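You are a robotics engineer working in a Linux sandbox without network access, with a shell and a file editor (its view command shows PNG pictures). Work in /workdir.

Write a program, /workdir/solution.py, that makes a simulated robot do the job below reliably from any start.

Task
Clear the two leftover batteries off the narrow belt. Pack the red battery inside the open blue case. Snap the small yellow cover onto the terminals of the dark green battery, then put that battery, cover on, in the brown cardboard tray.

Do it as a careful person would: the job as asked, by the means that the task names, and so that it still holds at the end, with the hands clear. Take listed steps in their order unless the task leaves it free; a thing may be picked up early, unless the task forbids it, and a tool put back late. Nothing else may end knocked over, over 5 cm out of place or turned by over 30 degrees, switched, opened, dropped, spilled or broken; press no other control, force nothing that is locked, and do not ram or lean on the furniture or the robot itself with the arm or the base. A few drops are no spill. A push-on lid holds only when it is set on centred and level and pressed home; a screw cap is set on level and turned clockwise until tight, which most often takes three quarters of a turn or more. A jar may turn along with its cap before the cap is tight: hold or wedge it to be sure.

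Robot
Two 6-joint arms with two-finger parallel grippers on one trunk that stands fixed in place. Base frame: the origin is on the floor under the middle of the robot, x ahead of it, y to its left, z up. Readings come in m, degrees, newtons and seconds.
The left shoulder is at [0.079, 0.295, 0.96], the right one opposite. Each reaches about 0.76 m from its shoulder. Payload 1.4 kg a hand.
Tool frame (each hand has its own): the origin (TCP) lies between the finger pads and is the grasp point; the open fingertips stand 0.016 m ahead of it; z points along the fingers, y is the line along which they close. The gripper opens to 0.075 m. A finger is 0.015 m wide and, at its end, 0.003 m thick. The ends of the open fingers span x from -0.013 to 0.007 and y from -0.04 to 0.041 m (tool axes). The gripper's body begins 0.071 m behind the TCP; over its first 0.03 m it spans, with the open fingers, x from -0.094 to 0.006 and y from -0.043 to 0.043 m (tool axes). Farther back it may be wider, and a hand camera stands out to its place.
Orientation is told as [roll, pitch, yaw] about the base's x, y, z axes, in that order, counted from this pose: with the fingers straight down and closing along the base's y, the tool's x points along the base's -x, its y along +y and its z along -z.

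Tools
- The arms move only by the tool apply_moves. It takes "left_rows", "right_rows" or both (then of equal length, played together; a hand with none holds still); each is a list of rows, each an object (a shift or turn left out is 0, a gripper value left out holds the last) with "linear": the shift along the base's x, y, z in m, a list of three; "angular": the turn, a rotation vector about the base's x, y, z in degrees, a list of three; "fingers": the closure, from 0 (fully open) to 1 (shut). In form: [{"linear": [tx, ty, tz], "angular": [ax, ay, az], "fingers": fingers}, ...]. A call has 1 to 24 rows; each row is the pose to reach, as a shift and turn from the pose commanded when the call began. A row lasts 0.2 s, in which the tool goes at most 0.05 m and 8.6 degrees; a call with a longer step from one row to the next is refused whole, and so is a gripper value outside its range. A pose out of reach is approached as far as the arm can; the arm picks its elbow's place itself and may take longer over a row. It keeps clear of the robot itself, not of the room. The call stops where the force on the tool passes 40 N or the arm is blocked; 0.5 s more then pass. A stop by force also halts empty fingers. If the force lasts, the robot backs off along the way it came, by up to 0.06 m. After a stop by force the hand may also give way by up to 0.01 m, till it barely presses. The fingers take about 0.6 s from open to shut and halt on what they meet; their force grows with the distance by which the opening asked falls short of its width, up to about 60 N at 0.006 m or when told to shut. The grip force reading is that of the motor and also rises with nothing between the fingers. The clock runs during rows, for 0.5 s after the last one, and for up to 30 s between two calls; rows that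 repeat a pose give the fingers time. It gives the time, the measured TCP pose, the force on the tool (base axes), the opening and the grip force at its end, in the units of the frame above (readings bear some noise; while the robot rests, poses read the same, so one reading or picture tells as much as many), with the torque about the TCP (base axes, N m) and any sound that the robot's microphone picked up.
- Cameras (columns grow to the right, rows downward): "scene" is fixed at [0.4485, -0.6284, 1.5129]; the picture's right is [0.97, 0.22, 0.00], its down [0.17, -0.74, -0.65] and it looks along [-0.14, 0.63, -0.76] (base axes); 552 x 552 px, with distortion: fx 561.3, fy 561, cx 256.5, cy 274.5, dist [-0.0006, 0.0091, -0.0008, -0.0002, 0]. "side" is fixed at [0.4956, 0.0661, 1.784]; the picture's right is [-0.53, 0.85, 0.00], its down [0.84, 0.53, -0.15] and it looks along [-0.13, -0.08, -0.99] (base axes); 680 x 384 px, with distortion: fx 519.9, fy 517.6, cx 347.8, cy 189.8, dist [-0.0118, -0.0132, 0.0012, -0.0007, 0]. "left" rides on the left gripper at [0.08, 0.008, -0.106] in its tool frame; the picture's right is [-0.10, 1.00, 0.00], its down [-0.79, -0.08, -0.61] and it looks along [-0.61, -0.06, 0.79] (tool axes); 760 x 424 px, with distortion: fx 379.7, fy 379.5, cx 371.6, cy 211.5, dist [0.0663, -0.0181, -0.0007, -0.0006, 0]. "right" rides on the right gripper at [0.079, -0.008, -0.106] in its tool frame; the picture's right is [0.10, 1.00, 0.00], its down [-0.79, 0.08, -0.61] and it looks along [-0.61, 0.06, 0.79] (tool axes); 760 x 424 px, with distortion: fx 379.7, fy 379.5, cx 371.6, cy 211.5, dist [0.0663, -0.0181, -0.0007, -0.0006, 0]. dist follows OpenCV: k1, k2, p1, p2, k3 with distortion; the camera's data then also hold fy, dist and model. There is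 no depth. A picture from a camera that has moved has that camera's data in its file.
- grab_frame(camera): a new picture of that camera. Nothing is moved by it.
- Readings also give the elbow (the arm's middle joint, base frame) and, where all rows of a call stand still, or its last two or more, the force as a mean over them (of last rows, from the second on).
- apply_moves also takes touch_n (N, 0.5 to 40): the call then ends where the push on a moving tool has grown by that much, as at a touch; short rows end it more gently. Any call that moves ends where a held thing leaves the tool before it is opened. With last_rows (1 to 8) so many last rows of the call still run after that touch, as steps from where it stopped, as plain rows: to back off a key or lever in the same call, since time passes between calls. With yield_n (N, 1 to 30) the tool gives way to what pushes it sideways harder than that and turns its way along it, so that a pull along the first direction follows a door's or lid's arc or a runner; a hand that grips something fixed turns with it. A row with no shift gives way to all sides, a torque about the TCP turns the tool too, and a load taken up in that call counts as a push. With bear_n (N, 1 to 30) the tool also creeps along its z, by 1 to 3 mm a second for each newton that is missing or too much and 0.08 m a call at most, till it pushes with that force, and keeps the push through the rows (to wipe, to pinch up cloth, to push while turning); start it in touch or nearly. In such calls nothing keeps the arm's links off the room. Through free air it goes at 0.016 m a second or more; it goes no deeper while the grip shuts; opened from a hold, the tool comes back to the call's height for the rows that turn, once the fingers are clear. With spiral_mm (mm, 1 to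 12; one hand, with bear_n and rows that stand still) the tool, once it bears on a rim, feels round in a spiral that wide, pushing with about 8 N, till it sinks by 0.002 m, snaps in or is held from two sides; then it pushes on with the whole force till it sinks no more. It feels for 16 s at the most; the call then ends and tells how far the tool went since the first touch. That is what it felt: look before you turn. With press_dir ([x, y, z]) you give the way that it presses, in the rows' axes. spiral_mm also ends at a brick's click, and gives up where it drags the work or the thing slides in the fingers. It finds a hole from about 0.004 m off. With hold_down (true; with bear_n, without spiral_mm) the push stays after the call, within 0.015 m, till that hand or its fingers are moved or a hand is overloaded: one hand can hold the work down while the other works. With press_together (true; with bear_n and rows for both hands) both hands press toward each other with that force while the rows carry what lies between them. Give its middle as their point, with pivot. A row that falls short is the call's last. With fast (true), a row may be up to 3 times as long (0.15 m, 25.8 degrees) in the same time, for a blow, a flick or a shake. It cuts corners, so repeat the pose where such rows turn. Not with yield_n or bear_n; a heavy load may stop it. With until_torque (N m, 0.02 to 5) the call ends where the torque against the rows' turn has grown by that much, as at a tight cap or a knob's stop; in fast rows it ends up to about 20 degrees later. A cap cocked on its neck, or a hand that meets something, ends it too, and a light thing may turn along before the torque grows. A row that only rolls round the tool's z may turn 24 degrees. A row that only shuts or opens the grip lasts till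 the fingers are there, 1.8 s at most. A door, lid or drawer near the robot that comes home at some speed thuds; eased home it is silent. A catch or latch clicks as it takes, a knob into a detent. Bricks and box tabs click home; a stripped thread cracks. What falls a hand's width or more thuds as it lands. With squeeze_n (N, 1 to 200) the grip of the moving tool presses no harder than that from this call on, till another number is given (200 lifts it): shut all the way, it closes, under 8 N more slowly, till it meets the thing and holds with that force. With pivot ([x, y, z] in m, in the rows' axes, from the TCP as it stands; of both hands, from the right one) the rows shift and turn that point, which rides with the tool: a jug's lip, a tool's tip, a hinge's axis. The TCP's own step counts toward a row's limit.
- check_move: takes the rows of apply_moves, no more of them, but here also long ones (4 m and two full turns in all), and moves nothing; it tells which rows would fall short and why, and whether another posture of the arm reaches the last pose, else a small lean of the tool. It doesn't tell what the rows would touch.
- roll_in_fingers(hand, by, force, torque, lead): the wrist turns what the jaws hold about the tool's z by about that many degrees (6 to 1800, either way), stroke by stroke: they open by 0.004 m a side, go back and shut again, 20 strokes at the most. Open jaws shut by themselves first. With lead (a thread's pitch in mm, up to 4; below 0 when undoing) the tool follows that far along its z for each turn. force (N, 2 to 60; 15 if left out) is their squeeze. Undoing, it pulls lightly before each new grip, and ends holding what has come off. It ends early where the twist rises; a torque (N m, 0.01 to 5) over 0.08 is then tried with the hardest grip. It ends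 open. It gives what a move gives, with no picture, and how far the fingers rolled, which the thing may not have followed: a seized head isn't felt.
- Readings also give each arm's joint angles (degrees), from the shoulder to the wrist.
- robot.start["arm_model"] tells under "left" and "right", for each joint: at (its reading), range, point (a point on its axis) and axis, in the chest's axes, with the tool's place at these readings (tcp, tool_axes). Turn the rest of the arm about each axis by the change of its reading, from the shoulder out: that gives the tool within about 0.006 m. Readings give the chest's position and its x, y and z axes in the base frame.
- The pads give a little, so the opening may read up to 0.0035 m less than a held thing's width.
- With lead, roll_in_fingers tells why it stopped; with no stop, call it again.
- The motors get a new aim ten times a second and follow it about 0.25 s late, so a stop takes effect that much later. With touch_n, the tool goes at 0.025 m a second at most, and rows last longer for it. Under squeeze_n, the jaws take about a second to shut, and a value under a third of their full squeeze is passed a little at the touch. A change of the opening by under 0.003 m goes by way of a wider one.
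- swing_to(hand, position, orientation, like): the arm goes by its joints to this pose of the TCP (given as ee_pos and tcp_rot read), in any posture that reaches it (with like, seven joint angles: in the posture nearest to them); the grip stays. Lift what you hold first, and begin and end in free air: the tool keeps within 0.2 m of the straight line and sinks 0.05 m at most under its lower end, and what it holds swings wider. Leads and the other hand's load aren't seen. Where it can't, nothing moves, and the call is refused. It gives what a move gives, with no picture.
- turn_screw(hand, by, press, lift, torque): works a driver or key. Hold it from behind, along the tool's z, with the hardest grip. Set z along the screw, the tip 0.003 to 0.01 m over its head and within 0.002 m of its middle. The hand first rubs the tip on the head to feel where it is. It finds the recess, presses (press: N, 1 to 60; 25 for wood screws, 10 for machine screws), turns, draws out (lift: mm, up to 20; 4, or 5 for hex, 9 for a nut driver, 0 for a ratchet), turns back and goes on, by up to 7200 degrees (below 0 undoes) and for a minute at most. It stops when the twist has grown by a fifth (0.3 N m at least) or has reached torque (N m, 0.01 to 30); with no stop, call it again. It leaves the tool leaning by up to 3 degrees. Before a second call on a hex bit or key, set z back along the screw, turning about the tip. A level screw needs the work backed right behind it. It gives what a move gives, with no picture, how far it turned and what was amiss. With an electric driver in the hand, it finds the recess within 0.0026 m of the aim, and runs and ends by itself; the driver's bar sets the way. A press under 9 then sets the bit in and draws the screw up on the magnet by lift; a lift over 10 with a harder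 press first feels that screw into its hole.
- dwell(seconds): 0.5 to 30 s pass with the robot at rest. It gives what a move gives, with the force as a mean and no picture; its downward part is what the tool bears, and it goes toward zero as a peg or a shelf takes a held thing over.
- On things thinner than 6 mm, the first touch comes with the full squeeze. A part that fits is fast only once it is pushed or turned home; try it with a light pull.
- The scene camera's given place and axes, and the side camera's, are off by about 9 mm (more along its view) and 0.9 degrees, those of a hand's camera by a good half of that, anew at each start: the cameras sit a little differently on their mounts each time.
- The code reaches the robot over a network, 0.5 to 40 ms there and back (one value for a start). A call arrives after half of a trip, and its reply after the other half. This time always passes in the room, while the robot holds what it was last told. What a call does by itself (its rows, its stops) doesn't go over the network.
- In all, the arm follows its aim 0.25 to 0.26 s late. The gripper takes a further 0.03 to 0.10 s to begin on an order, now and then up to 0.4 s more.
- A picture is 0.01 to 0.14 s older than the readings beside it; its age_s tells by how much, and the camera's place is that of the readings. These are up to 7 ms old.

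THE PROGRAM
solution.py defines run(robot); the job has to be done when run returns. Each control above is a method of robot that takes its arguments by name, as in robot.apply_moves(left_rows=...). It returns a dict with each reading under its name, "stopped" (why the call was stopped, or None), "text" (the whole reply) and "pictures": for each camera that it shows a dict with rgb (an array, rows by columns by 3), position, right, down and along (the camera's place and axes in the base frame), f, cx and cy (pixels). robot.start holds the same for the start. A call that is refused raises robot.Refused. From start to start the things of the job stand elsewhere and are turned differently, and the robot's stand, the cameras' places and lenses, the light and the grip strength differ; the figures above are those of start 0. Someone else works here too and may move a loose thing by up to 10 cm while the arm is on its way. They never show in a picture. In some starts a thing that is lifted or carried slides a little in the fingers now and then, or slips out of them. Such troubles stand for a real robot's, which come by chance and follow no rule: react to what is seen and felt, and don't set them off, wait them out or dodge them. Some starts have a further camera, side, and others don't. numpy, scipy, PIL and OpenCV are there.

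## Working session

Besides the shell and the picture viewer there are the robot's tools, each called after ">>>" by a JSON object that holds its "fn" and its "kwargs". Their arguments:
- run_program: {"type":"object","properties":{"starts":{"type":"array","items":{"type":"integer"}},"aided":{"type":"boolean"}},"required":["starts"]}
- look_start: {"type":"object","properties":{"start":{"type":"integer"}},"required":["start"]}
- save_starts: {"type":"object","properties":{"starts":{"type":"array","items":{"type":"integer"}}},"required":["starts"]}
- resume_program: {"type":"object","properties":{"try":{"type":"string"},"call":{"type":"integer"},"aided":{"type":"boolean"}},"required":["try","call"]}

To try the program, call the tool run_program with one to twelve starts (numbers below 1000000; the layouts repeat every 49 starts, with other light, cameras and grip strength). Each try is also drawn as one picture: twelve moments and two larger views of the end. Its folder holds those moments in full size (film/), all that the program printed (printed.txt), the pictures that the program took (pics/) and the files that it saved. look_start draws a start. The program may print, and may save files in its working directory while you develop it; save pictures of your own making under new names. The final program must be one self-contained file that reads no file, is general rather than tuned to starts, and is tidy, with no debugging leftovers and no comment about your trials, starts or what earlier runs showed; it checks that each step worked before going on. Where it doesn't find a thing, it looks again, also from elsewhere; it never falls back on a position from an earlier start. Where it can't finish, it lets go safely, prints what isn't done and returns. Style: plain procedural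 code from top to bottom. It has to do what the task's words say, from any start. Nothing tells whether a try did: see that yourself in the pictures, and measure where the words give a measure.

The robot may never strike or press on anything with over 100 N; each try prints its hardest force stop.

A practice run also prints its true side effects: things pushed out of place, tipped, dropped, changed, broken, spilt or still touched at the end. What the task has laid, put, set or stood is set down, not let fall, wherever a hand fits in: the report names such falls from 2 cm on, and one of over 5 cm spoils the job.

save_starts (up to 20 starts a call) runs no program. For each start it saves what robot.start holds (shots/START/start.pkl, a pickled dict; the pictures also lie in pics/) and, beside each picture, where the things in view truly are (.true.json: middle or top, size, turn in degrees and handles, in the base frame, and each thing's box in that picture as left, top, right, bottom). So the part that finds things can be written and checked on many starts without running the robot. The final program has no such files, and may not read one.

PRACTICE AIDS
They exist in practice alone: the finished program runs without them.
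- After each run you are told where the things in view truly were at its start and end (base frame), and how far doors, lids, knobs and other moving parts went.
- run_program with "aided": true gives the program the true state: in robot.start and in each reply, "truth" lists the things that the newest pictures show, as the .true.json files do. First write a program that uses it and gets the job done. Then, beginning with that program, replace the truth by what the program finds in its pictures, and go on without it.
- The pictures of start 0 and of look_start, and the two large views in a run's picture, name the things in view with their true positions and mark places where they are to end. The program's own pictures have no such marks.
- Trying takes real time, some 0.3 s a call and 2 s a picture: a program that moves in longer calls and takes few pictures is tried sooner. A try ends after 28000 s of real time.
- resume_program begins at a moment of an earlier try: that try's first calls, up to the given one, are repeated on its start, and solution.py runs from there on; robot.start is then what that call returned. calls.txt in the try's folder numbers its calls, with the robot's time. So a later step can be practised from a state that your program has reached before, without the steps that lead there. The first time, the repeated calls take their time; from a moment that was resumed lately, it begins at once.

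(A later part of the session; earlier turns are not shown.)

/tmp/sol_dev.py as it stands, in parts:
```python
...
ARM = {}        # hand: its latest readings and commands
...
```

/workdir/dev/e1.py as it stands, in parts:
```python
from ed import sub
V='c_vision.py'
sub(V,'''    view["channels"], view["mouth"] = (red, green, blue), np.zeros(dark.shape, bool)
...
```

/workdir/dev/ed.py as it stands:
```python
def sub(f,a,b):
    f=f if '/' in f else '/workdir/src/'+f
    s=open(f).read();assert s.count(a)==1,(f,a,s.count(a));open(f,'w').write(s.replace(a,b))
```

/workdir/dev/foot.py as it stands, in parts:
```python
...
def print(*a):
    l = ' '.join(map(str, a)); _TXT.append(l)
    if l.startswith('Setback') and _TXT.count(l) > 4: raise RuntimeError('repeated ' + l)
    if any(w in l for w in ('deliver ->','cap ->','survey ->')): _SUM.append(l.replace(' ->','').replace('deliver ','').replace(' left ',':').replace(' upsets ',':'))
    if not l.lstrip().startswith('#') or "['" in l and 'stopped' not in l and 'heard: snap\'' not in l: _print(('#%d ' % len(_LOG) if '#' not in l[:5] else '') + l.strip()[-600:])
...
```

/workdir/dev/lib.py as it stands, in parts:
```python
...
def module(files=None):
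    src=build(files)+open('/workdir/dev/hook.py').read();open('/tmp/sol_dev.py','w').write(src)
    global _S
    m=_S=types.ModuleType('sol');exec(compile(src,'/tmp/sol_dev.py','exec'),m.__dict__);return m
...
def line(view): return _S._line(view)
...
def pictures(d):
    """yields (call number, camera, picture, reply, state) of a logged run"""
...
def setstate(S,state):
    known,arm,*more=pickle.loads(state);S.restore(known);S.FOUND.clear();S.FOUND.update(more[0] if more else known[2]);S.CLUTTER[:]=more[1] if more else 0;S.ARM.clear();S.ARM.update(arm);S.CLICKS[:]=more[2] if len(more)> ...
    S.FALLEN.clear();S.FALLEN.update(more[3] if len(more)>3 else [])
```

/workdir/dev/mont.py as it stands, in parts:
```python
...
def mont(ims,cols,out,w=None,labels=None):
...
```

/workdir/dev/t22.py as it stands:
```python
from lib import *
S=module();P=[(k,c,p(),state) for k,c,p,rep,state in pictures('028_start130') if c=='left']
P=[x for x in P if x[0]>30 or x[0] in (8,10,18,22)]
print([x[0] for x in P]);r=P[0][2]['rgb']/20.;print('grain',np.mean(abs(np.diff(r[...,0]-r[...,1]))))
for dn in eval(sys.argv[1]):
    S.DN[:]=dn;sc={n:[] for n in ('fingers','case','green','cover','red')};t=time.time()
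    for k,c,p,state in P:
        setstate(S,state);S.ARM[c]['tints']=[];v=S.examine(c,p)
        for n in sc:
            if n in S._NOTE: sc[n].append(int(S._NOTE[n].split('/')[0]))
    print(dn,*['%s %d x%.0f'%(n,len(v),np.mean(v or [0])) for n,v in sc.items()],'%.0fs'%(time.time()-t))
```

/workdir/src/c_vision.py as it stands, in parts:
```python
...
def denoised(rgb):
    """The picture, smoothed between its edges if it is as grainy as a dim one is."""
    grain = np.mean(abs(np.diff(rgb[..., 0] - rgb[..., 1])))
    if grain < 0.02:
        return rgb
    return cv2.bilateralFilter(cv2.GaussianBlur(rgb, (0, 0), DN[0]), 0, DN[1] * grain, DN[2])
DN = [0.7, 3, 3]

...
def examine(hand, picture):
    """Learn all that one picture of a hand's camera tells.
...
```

```bash
cd /workdir/dev; python3 - <<'E'
from ed import sub
sub('c_vision.py','''    return cv2.bilateralFilter(cv2.GaussianBlur(rgb, (0, 0), DN[0]), 0, DN[1] * grain, DN[2])
''','''    if len(DN) == 4:
        for _ in range(DN[3]):
            rgb = cv2.bilateralFilter(rgb if _ else cv2.GaussianBlur(rgb, (0, 0), DN[0]), 0, DN[1] * grain, DN[2])
        return rgb

    def about(image):
        return cv2.GaussianBlur(image, (0, 0), DN[2])
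    grey = cv2.GaussianBlur(rgb.mean(2, keepdims=True) + 0 * rgb, (0, 0), DN[0])
    slope = (about(grey * rgb) - about(grey) * about(rgb)) / (about(grey**2) - about(grey) ** 2 + (DN[1] * grain)**2)
    return about(slope) * grey + about(about(rgb) - slope * about(grey))
''')
E
(OMP_NUM_THREADS=1 timeout 500 python3 t22.py '[(.6,1,2),(.6,1,3),(.6,.5,4),(1,.5,3)]' > /tmp/s1 & OMP_NUM_THREADS=1 timeout 500 python3 t22.py '[(.7,2,4,2),(.7,3,4,2),(.5,3,5,2),(.7,1.5,4,3)]' > /tmp/s2; wait; tail -4 /tmp/s1; tail -4 /tmp/s2)
cat > t23.py <<'E'
from lib import *
S=module();ims=[]
for dn in eval(sys.argv[1]):
  S.DN=list(dn)
  for k,c,p,rep,state in pictures('028_start130'):
    if k in (10,32,85):
        setstate(S,state);S.ARM[c]['tints']=[];v=S.examine(c,p());print(k,line(v));im=np.uint8(np.clip(v['rgb'],0,1)**.7*230)
        for n,col in dict(red=(255,0,0),green=(0,255,0),cover=(255,255,0),tray=(255,128,0),case=(0,128,255)).items(): im[v['colour'][n]&(np.indices(im.shape[:2]).sum(0)%3==0)]=col
        ims.append(np.ascontiguousarray(im[:300,190:690,::-1]))
mont(ims,3,'m.png',None,None)
E
OMP_NUM_THREADS=1 python3 t23.py '[(.6,1,3),(.7,3,4,2)]'
```

```text
(0.6, 1, 2) fingers 15 x73 case 7 x71 green 10 x57 cover 8 x53 red 3 x64 15s
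(0.6, 1, 3) fingers 15 x72 case 7 x69 green 11 x57 cover 5 x56 red 9 x69 14s
(0.6, 0.5, 4) fingers 15 x73 case 7 x69 green 10 x60 cover 3 x59 red 8 x69 12s
(1, 0.5, 3) fingers 15 x73 case 7 x67 green 10 x56 cover 5 x51 red 9 x65 15s
(0.7, 2, 4, 2) fingers 15 x72 case 9 x69 green 11 x55 cover 6 x66 red 8 x63 15s
(0.7, 3, 4, 2) fingers 15 x72 case 7 x75 green 11 x53 cover 6 x61 red 9 x63 16s
(0.5, 3, 5, 2) fingers 15 x72 case 7 x77 green 10 x58 cover 6 x60 red 10 x71 15s
(0.7, 1.5, 4, 3) fingers 15 x73 case 10 x67 green 11 x55 cover 6 x65 red 9 x68 19s
10 tra 47/38 s2 gap 86/45 s1 gre 60/83 s5 NEW red 63/100 s0 NEW
32 gap 62/35 s0 gre 67/100 s2 red 75/100 s0
85 LOOSE gap 85/40 s0 gre 56/100 s1
10 tra 45/39 s1 gap 86/45 s1 gre 52/86 s2 NEW red 67/100 s0 NEW
32 gap 67/32 s0 gre 61/100 s2 red 66/100 s0
85 LOOSE gap 85/40 s0 gre 60/100 s1
```

View /workdir/dev/m.png

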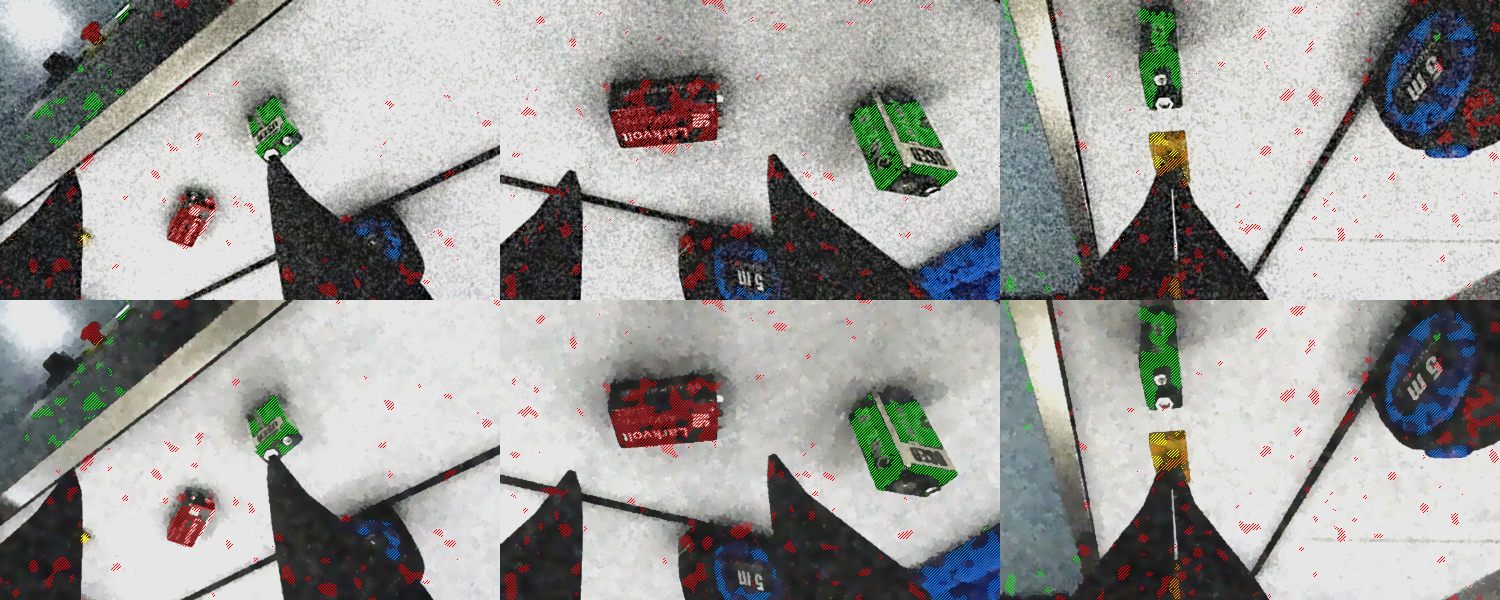

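```bash
cd /workdir; wc -l src/*.py; cat src/c_vision.py
```

```text
  181 src/a_geom.py
  183 src/b_belief.py
  436 src/c_vision.py
  222 src/d_plan.py
  134 src/e_move.py
  308 src/f_job.py
 1464 total
# ---------------------------------------------------------------- seeing

def project(view, points):
    """The pixels of points that are given in the camera's frame."""
    depth = np.maximum(points[..., 2], 0.01)
    x, y = points[..., 0] / depth, points[..., 1] / depth
    k1, k2, p1, p2, k3 = view["dist"]
    r2 = np.minimum(x * x + y * y, 2)
    swell = 1 + r2 * (k1 + r2 * (k2 + r2 * k3)) + 2 * (p1 * y + p2 * x)
    return np.stack([view["f"] * (x * swell + p2 * r2) + view["cx"],
                     view["fy"] * (y * swell + p1 * r2) + view["cy"]], -1)


def sample(image, pixels, order=0):
    return map_coordinates(image, [pixels[..., 1], pixels[..., 0]], order=order)


def shrunk(mask, margin):
    return cv2.erode(np.uint8(mask), np.ones((2 * margin + 1,) * 2, np.uint8)) > 0


def silhouette(view, pose, parts, margin=0):
    """The pixels that convex parts cover, at a pose in the camera's frame."""
    mask = np.zeros(view["rgb"].shape[:2], np.uint8)
    for part in parts:
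        pixels = np.clip(project(view, carried(pose, part)), -9999, 9999)
        cv2.fillConvexPoly(mask, cv2.convexHull(pixels.round().astype(np.int32)), 1)
    return ~shrunk(mask == 0, margin)


def finger_outlines(hand):
    return [(FINGER + Y * ARM[hand]["opening"] / 2) * [1, side, 1] for side in (1, -1)]


def past_the_hand(view):
    """The pixels that the hand does not hide."""
    parts = []
    for finger in finger_outlines(view["hand"]):
        parts += [finger[1:], np.vstack([finger[[0, 1, 6]], finger[[0, 6]] - 0.02 * Z])]
    parts += [prism(100, 200, -75, -71) - 46 * MM * X, prism(100, 110, -75, -61) - 43 * MM * X]
    return ~silhouette(view, expected(view["hand"], "fingers")[0], parts, 3)


def denoised(rgb):
    """The picture, smoothed between its edges if it is as grainy as a dim one is."""
    grain = np.mean(abs(np.diff(rgb[..., 0] - rgb[..., 1])))
    if grain < 0.02:
        return rgb
    if len(DN) == 4:
        for _ in range(DN[3]):
            rgb = cv2.bilateralFilter(rgb if _ else cv2.GaussianBlur(rgb, (0, 0), DN[0]), 0, DN[1] * grain, DN[2])
        return rgb

    def about(image):
        return cv2.GaussianBlur(image, (0, 0), DN[2])
    grey = cv2.GaussianBlur(rgb.mean(2, keepdims=True) + 0 * rgb, (0, 0), DN[0])
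    slope = (about(grey * rgb) - about(grey) * about(rgb)) / (about(grey**2) - about(grey) ** 2 + (DN[1] * grain)**2)
    return about(slope) * grey + about(about(rgb) - slope * about(grey))
DN = [0.7, 3, 3]


def prepare(hand, picture):
    """A picture balanced so that the belt is white, and the pixels in each thing's colour."""
    view = {"fy": picture["f"], "dist": np.zeros(5), **picture, "hand": hand}
    rgb = picture["rgb"].astype(np.float32)
    belt = grid(np.linspace(0.38, 0.8, 85), np.linspace(-0.45, 0.4, 121), [BELT_Z])
    pixels = project(view, carried(inv(camera_pose(hand)), belt))
    colours = np.stack([sample(channel, pixels) for channel in cv2.split(cv2.blur(rgb, (5, 5)))], -1)
    colours = np.vstack([colours[colours.min(1) > 0], rgb[::60, ::60].reshape(-1, 3) + 1])
    colours = colours[colours.min(1) >= 0.8 * np.percentile(colours.min(1), 92)]
    white = np.median(colours, 0)
    ARM[hand]["tints"].append(white / white.mean())
    view["rgb"] = denoised(rgb / (np.median(ARM[hand]["tints"], 0) * white.mean()))
    smooth = cv2.GaussianBlur(view["rgb"], (0, 0), 1.1)
    red, green, blue = cv2.split(smooth)
    hue, vivid, bright = cv2.split(cv2.cvtColor(smooth, cv2.COLOR_RGB2HSV))
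    colour = view["colour"] = {
        "tray": (abs(hue - 29) < 9) & (vivid > 0.35),
        "case": (abs(hue - 217) < 12) & (vivid > 0.4),
        "cover": (abs(hue - 48) < 8) & (vivid > 0.5) & (bright > 0.15),
        "green": (abs(hue - 138) < 30) & (vivid > 0.12) & (vivid * bright > 0.035),
        "red": (red - green > np.minimum(0.028, 0.008 + 0.05 * bright)) & (blue - green > 0.3 * (green - red))
        & (red > blue - 0.01),
    }
    dark = (bright < 0.5) & ~colour["tray"] & ~colour["case"] & ~colour["green"]
    greenish = colour["green"] | (green - np.maximum(red, blue) > 0.015) & (bright < 0.7)
    view["inside"] = dict(colour, green=greenish, red=colour["red"] | dark, gap=dark, fingers=dark)
    view["belt"] = (vivid < 0.16) & (bright > 0.5) & ~colour["red"]
    view["channels"], view["mouth"] = (red, green, blue), {name: np.zeros(dark.shape, bool) for name in RIM}
    return view


def peer_into(view, box):
    """A container's light tints its battery: in there, all that lacks the container's colour counts as that."""
    colour, (red, green, blue) = view["colour"], view["channels"]
    top = SHAPE[box][0][:, 2].max() / MM
    mouth = silhouette(view, expected(view["hand"], box)[0], [prism(*INSIDE[box][0] * 2 / MM, top, top)])
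    lining = mouth & colour[box] & view["clear"]
    if lining.sum() < 100 + 0.4 * (mouth & view["clear"]).sum():
        return
    if box == "case":
        name, plain = "red", (blue - red < 0.45 * np.median((blue - red)[lining])) & ~colour["green"]
    else:
        warmth = (red - green) / (red + green + 0.01)
        name, plain = "green", warmth < 0.65 * np.median(warmth[lining])
    colour[name][mouth] = view["inside"][name][mouth] = (plain & ~colour["cover"])[mouth]
    colour[box][mouth] &= ~plain[mouth]
    view["mouth"][name] = mouth


def outline(view, name, pose, parts):
    """Points along a thing's rim in its own frame, the rim's way there, and the points per edge."""
    edges = []
    if name == "fingers":
        first, second = finger_outlines(view["hand"])
        for finger in (first, second[::-1]):
            edges += [(a, b, []) for a, b in zip(finger, finger[1:])]
    else:
        rays = [carried(pose, part) @ view["camera"][:3, :3].T for part in parts]
        flat = [(ray[:, :2] / np.maximum(-ray[:, 2:], MM) * 1000).astype(np.float32) for ray in rays]
        hulls = [cv2.convexHull(corners, returnPoints=False)[:, 0] for corners in flat]
        for index in range(len(parts) if name == "cover" else 1):
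            others = [project(view, carried(pose, part[hull])).astype(np.float32)
                      for part, hull in zip(parts, hulls) if part is not parts[index]]
            corners = parts[index][hulls[index]]
            edges += [(a, b, others) for a, b in zip(corners, np.roll(corners, -1, 0))]
    rows = []
    for a, b, others in edges:
        ends = carried(pose, np.array([a, b]))
        length = view["f"] * norm(np.subtract(*(ends / norm(ends, axis=1, keepdims=True))))
        if length > 6:
            count = min(int(length / 3), 40)
            points = a + np.linspace(2.5 / length, 1 - 2.5 / length, count)[:, None] * (b - a)
            for point, pixel in zip(points, project(view, carried(pose, points)).tolist()):
                if all(cv2.pointPolygonTest(other, pixel, True) < -1.5 for other in others):
                    rows.append(np.r_[point, (b - a) / norm(b - a), count])
    rows = np.reshape(rows, (-1, 7))
    if name in HOME:    # a battery's glossy side mirrors the belt when it is seen edge on
        eye, half = inv(pose)[:2, 3], parts[0][:, :2].max(0)
        edge_on = abs((abs(eye) - half) / norm(pose[:3, 3]) - 0.11) < 0.11
        rows = rows[~(edge_on & (np.sign(eye) * rows[:, :2] > half - MM)).any(1)]
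    return rows[:, :3], rows[:, 3:6], rows[:, 6]


def find_rim(view, name, mix, pixels, normals, window):
    """How far along each normal the picture shows the thing's rim, and whether it does."""
    steps = np.arange(-np.ceil(window) - 3, np.ceil(window) + 3.1, 0.5)
    line = pixels[:, None] + normals[:, None] * steps[:, None]
    beside = normals[:, None, ::-1] * [1, -1]
    colours = [cv2.remap(view["rgb"], np.float32(line + side * beside), None, cv2.INTER_LINEAR) for side in (-1, 0, 1)]
    fall = -2 * gaussian_filter1d(np.mean(colours, 0) @ mix, 1.6, axis=1, order=1)
    inside, clear = sample(view["inside"][name], line), sample(view["clear"], line)
    beyond = ~sample(view["colour"].get(name, view["inside"][name]), line)
    score = fall * (fall >= np.roll(fall, 1, 1)) * (fall >= np.roll(fall, -1, 1)) * (fall > 0.025)
    score *= (np.roll(inside, 3, 1) | np.roll(inside, 6, 1)) & np.roll(beyond, -6, 1)
    score *= np.roll(clear, 3, 1) & np.roll(clear, -3, 1) & (abs(steps) <= window)
    best = np.clip((score / (1 + (steps / window) ** 2)).argmax(1), 1, len(steps) - 2)
    rows = np.arange(len(best))
    before, peak, after = (fall[rows, best + side] for side in (-1, 0, 1))
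    between = 0.25 * (before - after) / np.minimum(before - 2 * peak + after, -1e-9)
    return steps[best] + np.clip(between, -0.5, 0.5), score[rows, best] > 0


def fit(view, name, start, doubt, window):
    """Fit a thing's outline to the picture, from a pose in the camera's frame with this covariance."""
    backdrop = view["colour"]["case"] if name == "red" else (view["channels"][2] < 0.33) & ~view["colour"]["cover"]
    place = view["camera"] @ start
    parts = [carried(inv(place), np.maximum(carried(place, part), [-9, -9, BELT_Z + BELT_NAP]))
             for part in SHAPE.get(name, [])]
    open_to_view = unhidden(view, name)
    pose = start
    for window in np.geomspace(window, 2.5, 5 + int(window / 7)):
        points, ways, counts = outline(view, name, pose, parts)
        pixels = project(view, carried(pose, points))
        ways = project(view, carried(pose, points + 1e-5 * ways)) - pixels
        normals = ways[:, ::-1] * [-1, 1] / (norm(ways, axis=1, keepdims=True) + 1e-12)
        shown = sample(view["clear"], pixels) & sample(open_to_view, pixels - 3 * normals)
        if shown.sum() < 8:
            return None
        points, normals, counts, pixels = points[shown], normals[shown], counts[shown], pixels[shown]
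        mix, halo, roughness = (DARK_RIM if sample(backdrop, pixels + 3 * normals).mean() > 0.15 else RIM)[name]
        offsets, found = find_rim(view, name, mix, pixels, normals, window)
        rim = pixels + normals * (offsets - halo)[:, None]
        blur = np.hypot(0.15, roughness * view["f"] / carried(pose, points)[:, 2])
        for scale in (0.6, 0.3, 0.2):
            poses = nudged(pose, np.vstack([np.zeros(6), 1e-6 * np.eye(6)]))
            misses = ((project(view, carried(poses, points)) - rim) * normals).sum(-1)
            miss, effect = misses[0], (misses[1:] - misses[0]) / 1e-6
            trust = found / (0.3**2 + counts * blur**2 / 2) / (1 + (miss / (scale * window + blur)) ** 2) ** 2
            weight, slope = effect * trust @ effect.T, effect * trust @ miss
            sighting = {"pose": pose, "weight": weight, "slope": slope}
            pose = nudged(pose, -inv(np.eye(6) + doubt @ weight) @ (doubt @ slope + difference(pose, start)))
    matched = found & (abs(miss) < 1 + 2 * blur)
    overlap = 1.0
    if name in view["colour"]:
        shape = silhouette(view, pose, parts) & open_to_view
        touched = np.any([patch for patch in view["patches"] if (shape & patch).sum() > 0.1 * patch.sum()], 0)
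        overlap = (shape & touched).sum() / max((shape | touched).sum(), 1)
    return dict(sighting, score=matched.mean() * overlap, shown=shown.mean())


def unhidden(view, name):
    """The pixels in which neither the hand nor another thing may stand in front of this one."""
    others = np.any([mask for other, mask in view["colour"].items() if other not in (name, "red")], 0)
    return view["clear"] & (~shrunk(others, 1) | shrunk(view["mouth"][name] & ~view["colour"]["cover"], 2))


def hidden(view, name):
    """Whether something stands in front of nearly all of the place where a thing is expected."""
    shape = silhouette(view, expected(view["hand"], name)[0], SHAPE[name])
    return (shape & unhidden(view, name)).sum() < 0.3 * shape.sum()


def colour_shows(view, name):
    """Whether the picture has a small thing's colour where that is expected."""
    if name not in ANCHOR or name not in ("red", "green", "cover"):
        return False
    pose = expected(view["hand"], name)[0]
    shape = silhouette(view, pose, SHAPE[name]) & unhidden(view, name)
    about = silhouette(view, pose, SHAPE[name], int(2 * MM * view["f"] / norm(pose[:3, 3]))) & view["clear"]
    behind_battery = HOLDER[name] == "green" and pose[:3, 2] @ pose[:3, 3] > 0
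    return view["inside"][name][about].sum() > 30 + (0 if behind_battery else 0.5 * shape.sum())


def patches(view, name):
    """The largest patches in a thing's colour, with the holes that print and glare leave filled."""
    if name not in view["colour"]:
        return []
    mask = np.uint8(view["colour"][name] & view["clear"])
    mask = cv2.morphologyEx(mask, cv2.MORPH_OPEN, np.ones((3, 3), np.uint8))
    bridge = int(9 * MM * view["f"] / max(view["camera"][2, 3] - BELT_Z, 0.12))
    _, groups = cv2.connectedComponents(cv2.dilate(mask, np.ones((bridge, bridge), np.uint8)))
    groups *= mask
    filled = []
    for group in 1 + np.argsort(-np.bincount(groups.ravel())[1:])[:5]:
        hull = cv2.convexHull(cv2.findNonZero(np.uint8(groups == group)))
        filled.append(cv2.fillConvexPoly(np.zeros_like(mask), hull, 1).astype(bool))
    open_to_view = unhidden(view, name) | (mask > 0)
    return [patch & open_to_view for patch in filled]


def floor_under(name, point):
    """The height of what a thing at this point would stand on."""
    for box, (half, floor) in INSIDE.items():
        if name not in INSIDE and box in ANCHOR and (abs(carried(inv(pose_of(box)), point)[0, :2]) < half).all():
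            return BELT_Z + floor
    return BELT_Z


def belt_middle():
    """Roughly how far ahead the narrow belt runs, going by the things on it."""
    return np.median([pose_of(name)[0, 3] for name in ANCHOR] or [0.5])


def gap_guesses(view):
    """The pose of the longest dark slit that runs between two belts behind the things, if there is one."""
    lines = shift(grid(belt_middle() + np.arange(0, 0.2, 0.002), [0], [BELT_Z + BELT_NAP]))
    lines = lines[:, None] @ turn(Z, np.arange(-10, 11) * DEG)
    pixels = project(view, carried(inv(view["camera"]) @ lines, grid([0], np.linspace(-0.38, 0.38, 100), [0])))
    dark, belt = sample(view["inside"]["gap"] & view["clear"], pixels), sample(view["belt"], pixels)
    slit = (dark & np.roll(belt, 6, 0) & np.roll(belt, -6, 0)).sum(-1)
    return [lines.reshape(-1, 4, 4)[gaussian_filter1d(1.0 * slit, 1.5, 0).argmax()]] if slit.max() > 15 else []


def guesses(view, name):
    """Resting poses at which a thing would cover a patch of its colour, the likeliest first."""
    eye, to_camera = view["camera"][:3, 3], inv(view["camera"])
    corners = np.vstack(SHAPE[name])
    size = np.sort(np.ptp(corners, axis=0))
    cell = norm(size) / 24
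    cells = grid(np.arange(-32, 33), np.arange(-32, 33), [0]) * cell
    votes = np.float32(2 * np.any(view["patches"], 0) - 1) * unhidden(view, name)
    ranked = []
    for patch in view["patches"]:
        rows, columns = np.nonzero(patch)
        ray = view["camera"][:3, :3] @ [columns.mean() - view["cx"], rows.mean() - view["cy"], view["f"]]
        scale = (BELT_Z + size[0] / 2 - eye[2]) / min(ray[2], -1)
        middle = eye + scale * ray
        if len(rows) * scale**2 < 0.2 * size[0] * size[2] or not (0.3 < middle[0] < 0.85 and abs(middle[1]) < 0.6):
            continue
        evidence = sample(votes, project(view, carried(to_camera, middle + cells)), 1).reshape(65, 65)
        for rest in RESTS[name]:
            poses = shift(middle) @ turn(Z, np.arange(0, 180, 10) * DEG) @ rest
            trials = []
            for pose in resting(name, poses, floor_under(name, middle)):
                rays = carried(pose, corners) - eye
                shadow = (eye + rays * (middle[2] - eye[2]) / np.minimum(rays[:, 2:], -MM) - middle) / cell
                stencil = np.zeros((65, 65), np.float32)
                cv2.fillConvexPoly(stencil, cv2.convexHull(np.int32((shadow[:, 1::-1] + 32) * 16)), 1, shift=4)
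                cover = cv2.filter2D(evidence, -1, stencil, borderType=cv2.BORDER_CONSTANT)
                trials.append((cover.max(), shift(cells[cover.argmax()]) @ pose))
            scores = np.array([score for score, _ in trials])
            peaks = np.flatnonzero((scores >= np.roll(scores, 1)) & (scores > np.roll(scores, -1)))
            ranked += [trials[peak] for peak in peaks[np.argsort(-scores[peaks])[:2]]]
    return [pose for score, pose in sorted(ranked, key=lambda trial: -trial[0])[:6] if score > 30]


def standing_doubt(name):
    """How well a thing's pose is known from the mere fact that it rests somewhere."""
    tilt, height = {"green": (1.0, 0.3), "red": (1, 0.6), "cover": (0.3, 0.2), "gap": (0.02, 0.1)}.get(name, (0.3, 0.5))
    return spread(tilt, 0.05 if name == "gap" else 60, 100, height) * ([1, 1, 1, 1, 0, 1] if name == "gap" else 1)


def search(view, name, misfit):
    """The best fit of a thing anywhere in the picture, if it is convincing.

    More is asked of it while the thing's colour shows at the known place, unless the outline is a misfit there.
    """
    known = snapshot()
    before = pose_of(name) if name in ANCHOR else UPRIGHT
    in_place = name in FOUND - FALLEN and not misfit and colour_shows(view, name) or name == "cover" and capped()
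    best, least = None, 0.7 if in_place else 0.43 if name in FALLEN else 0.5
    for guess in gap_guesses(view) if name == "gap" else guesses(view, name):
        usual = np.allclose(guess[2, :3], RESTS[name][0][2, :3], atol=0.1)
        lengthwise = 0 if usual else 2
        if (usual or name == "green") and guess[:3, lengthwise] @ before[:3, lengthwise] < 0:
            guess = nudged(guess, np.r_[np.pi * Z, 0, 0, 0])
        believe(name, guess, standing_doubt(name) * [1, 1, 0.2, 0.1, 0.1, 1])
        pose, effect = expected(view["hand"], name)
        window = np.clip(0.1 * norm(np.ptp(SHAPE[name][0], axis=0)) * view["f"] / norm(pose[:3, 3]), 5, 20)
        sighting = fit(view, name, pose, effect @ COVARIANCE @ effect.T, window)
        elsewhere = norm(guess[:2, 3] - before[:2, 3]) > 30 * MM and not in_place
        enough = 0.15 if name == "gap" else 0.45 if usual and (elsewhere or name in INSIDE) else 0.75
        if sighting and sighting["shown"] > enough:
            sighting["score"] -= 0 if usual or name in FALLEN - {"red"} else 0.1
            if sighting["score"] > (best["score"] if best else least):
                best = dict(sighting, guess=shift(guess[:3, 3]) if name == "gap" else guess)
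    restore(known)
    return best


def follow(view, name):
    """Fit a thing near where it is expected."""
    pose, effect = expected(view["hand"], name)
    doubt = effect @ COVARIANCE @ effect.T
    window = 3 + 3 * np.sqrt(doubt[3, 3] + doubt[4, 4]) * view["f"] / norm(pose[:3, 3])
    return fit(view, name, pose, doubt, min(window, 25))


def observe(view, name):
    """Bring what is known of a thing up to date; returns whether the picture shows it."""
    if name == "cover" and capped() and colour_shows(view, name):
        return True
    hand = view["hand"]
    view["camera"] = camera_pose(hand)
    view["patches"] = patches(view, name)
    tracked = name in FOUND or HOLDER.get(name) or name == "fingers"
    near = follow(view, name) if tracked else None
    score = near["score"] if near else 0
    if score < 0.65 and name not in ["fingers"] + load(hand):
        anywhere = search(view, name, near and near["shown"] > 0.75 and score < 0.15)
        if anywhere and anywhere["score"] > score + 0.15:
            if name not in FOUND or not fuse(hand, name, anywhere, 25):
                view["puzzling"] |= name in FOUND
                believe(name, anywhere["guess"], standing_doubt(name))
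                fuse(hand, name, anywhere, np.inf)
                loosen(name, standing_doubt(name) * (1 - anywhere["shown"]) / 3)
            return True
    fitted = score > 0.4 and near["shown"] > 0.2
    if fitted and fuse(hand, name, near, 25):
        return True
    view["puzzling"] |= fitted or name in load(hand)
    return tracked and not fitted and colour_shows(view, name)


def tell_ends(view):
    """A toppled green battery has its terminals at the end where its top face and labels break its colour."""
    marks = np.vstack([grid(np.linspace(-9, 9, 7), np.linspace(-5, 5, 4), [21.5]),
                       grid(np.linspace(-9, 9, 7), [-8.3, 8.3], np.linspace(11, 19, 4))]) * MM
    poses = pose_of("green") @ np.array([UPRIGHT, shift(-2.6 * MM * Z) @ turn(X, np.pi)])
    rays = carried(inv(poses), view["camera"][None, :3, 3]) - marks
    facing = np.maximum((rays * np.trunc(marks / SHAPE["green"][0].max(0))).sum(-1) / norm(rays, axis=-1), 0)
    votes = np.where(view["colour"]["green"], -1.0, 1.0) * view["clear"]
    evidence = (facing * sample(votes, project(view, carried(inv(view["camera"]) @ poses, marks)))).sum(1)
    if evidence[1] > evidence[0] + 5:
        believe("green", poses[1], spread(1, 3, 2, 0.5))


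def rejoin(view):
    """A cover that was not heard coming off, and has green behind it, is still on its battery."""
    battery = pose_of("cover") @ inv(SEAT)
    shape = silhouette(view, inv(view["camera"]) @ battery, SHAPE["green"]) & unhidden(view, "green")
    if (shape & view["colour"]["green"]).sum() > 0.2 * shape.sum():
        believe("green", resting("green", battery, floor_under("green", battery[:3, 3])), spread(1, 5, 2, 0.5))
        believe("cover", pose_of("green") @ SEAT, SEAT_DOUBT, "green")
        view["seen"].add("green")


def note_clutter(view):
    """Count the places where the belt looks bare, and those where something unknown darkens it."""
    unexplained = view["clear"].copy()
    for name in ANCHOR:
        unexplained &= ~silhouette(view, expected(view["hand"], name)[0], SHAPE[name], 3) | (name == "gap")
    places = ROOM_CORNER + CELL * grid(*map(np.arange, ROOM_CELLS), [0])
    pixels = project(view, carried(inv(camera_pose(view["hand"])), places)).reshape(*ROOM_CELLS, 2)
    CLUTTER[:] += sample(unexplained * np.where(view["rgb"].min(2) < 0.35, 1.0, -3.0), pixels)


def examine(hand, picture):
    """Learn all that one picture of a hand's camera tells.

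    Where it contradicts what was known, the arm is suspected first, and only then the things.
    """
    view = prepare(hand, picture)
    held = load(hand)
    known = snapshot()
    for looseness in (1, 5):
        restore(known)
        forget((hand, "play"), looseness * ARM_DOUBT["play"])
        view.update(puzzling=False, clear=np.ones(view["belt"].shape, bool))
        if held:
            loosen(held[0], looseness * SLIDE[held[0]])
        else:
            observe(view, "fingers")
        view["clear"] = past_the_hand(view)
        view["seen"] = {name for name in held if observe(view, name)}
        for name in held:
            view["clear"] &= ~silhouette(view, expected(hand, name)[0], SHAPE[name], 2)
        for name in SHAPE:
            if name not in held and observe(view, name):
                view["seen"].add(name)
            if name in INSIDE and name in view["seen"] | FOUND:
                peer_into(view, name)
            if name == "green" and name in view["seen"] - set(held) and toppled(name):
                tell_ends(view)
            if name == "cover" and name in view["seen"] and snapped() and not (HOLDER["cover"] or HOLDER["green"]):
                rejoin(view)
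        if not view["puzzling"]:
            break
    else:
        UPSETS.append("a puzzling picture")
    FOUND.update(view["seen"])
    note_clutter(view)
    return view
```

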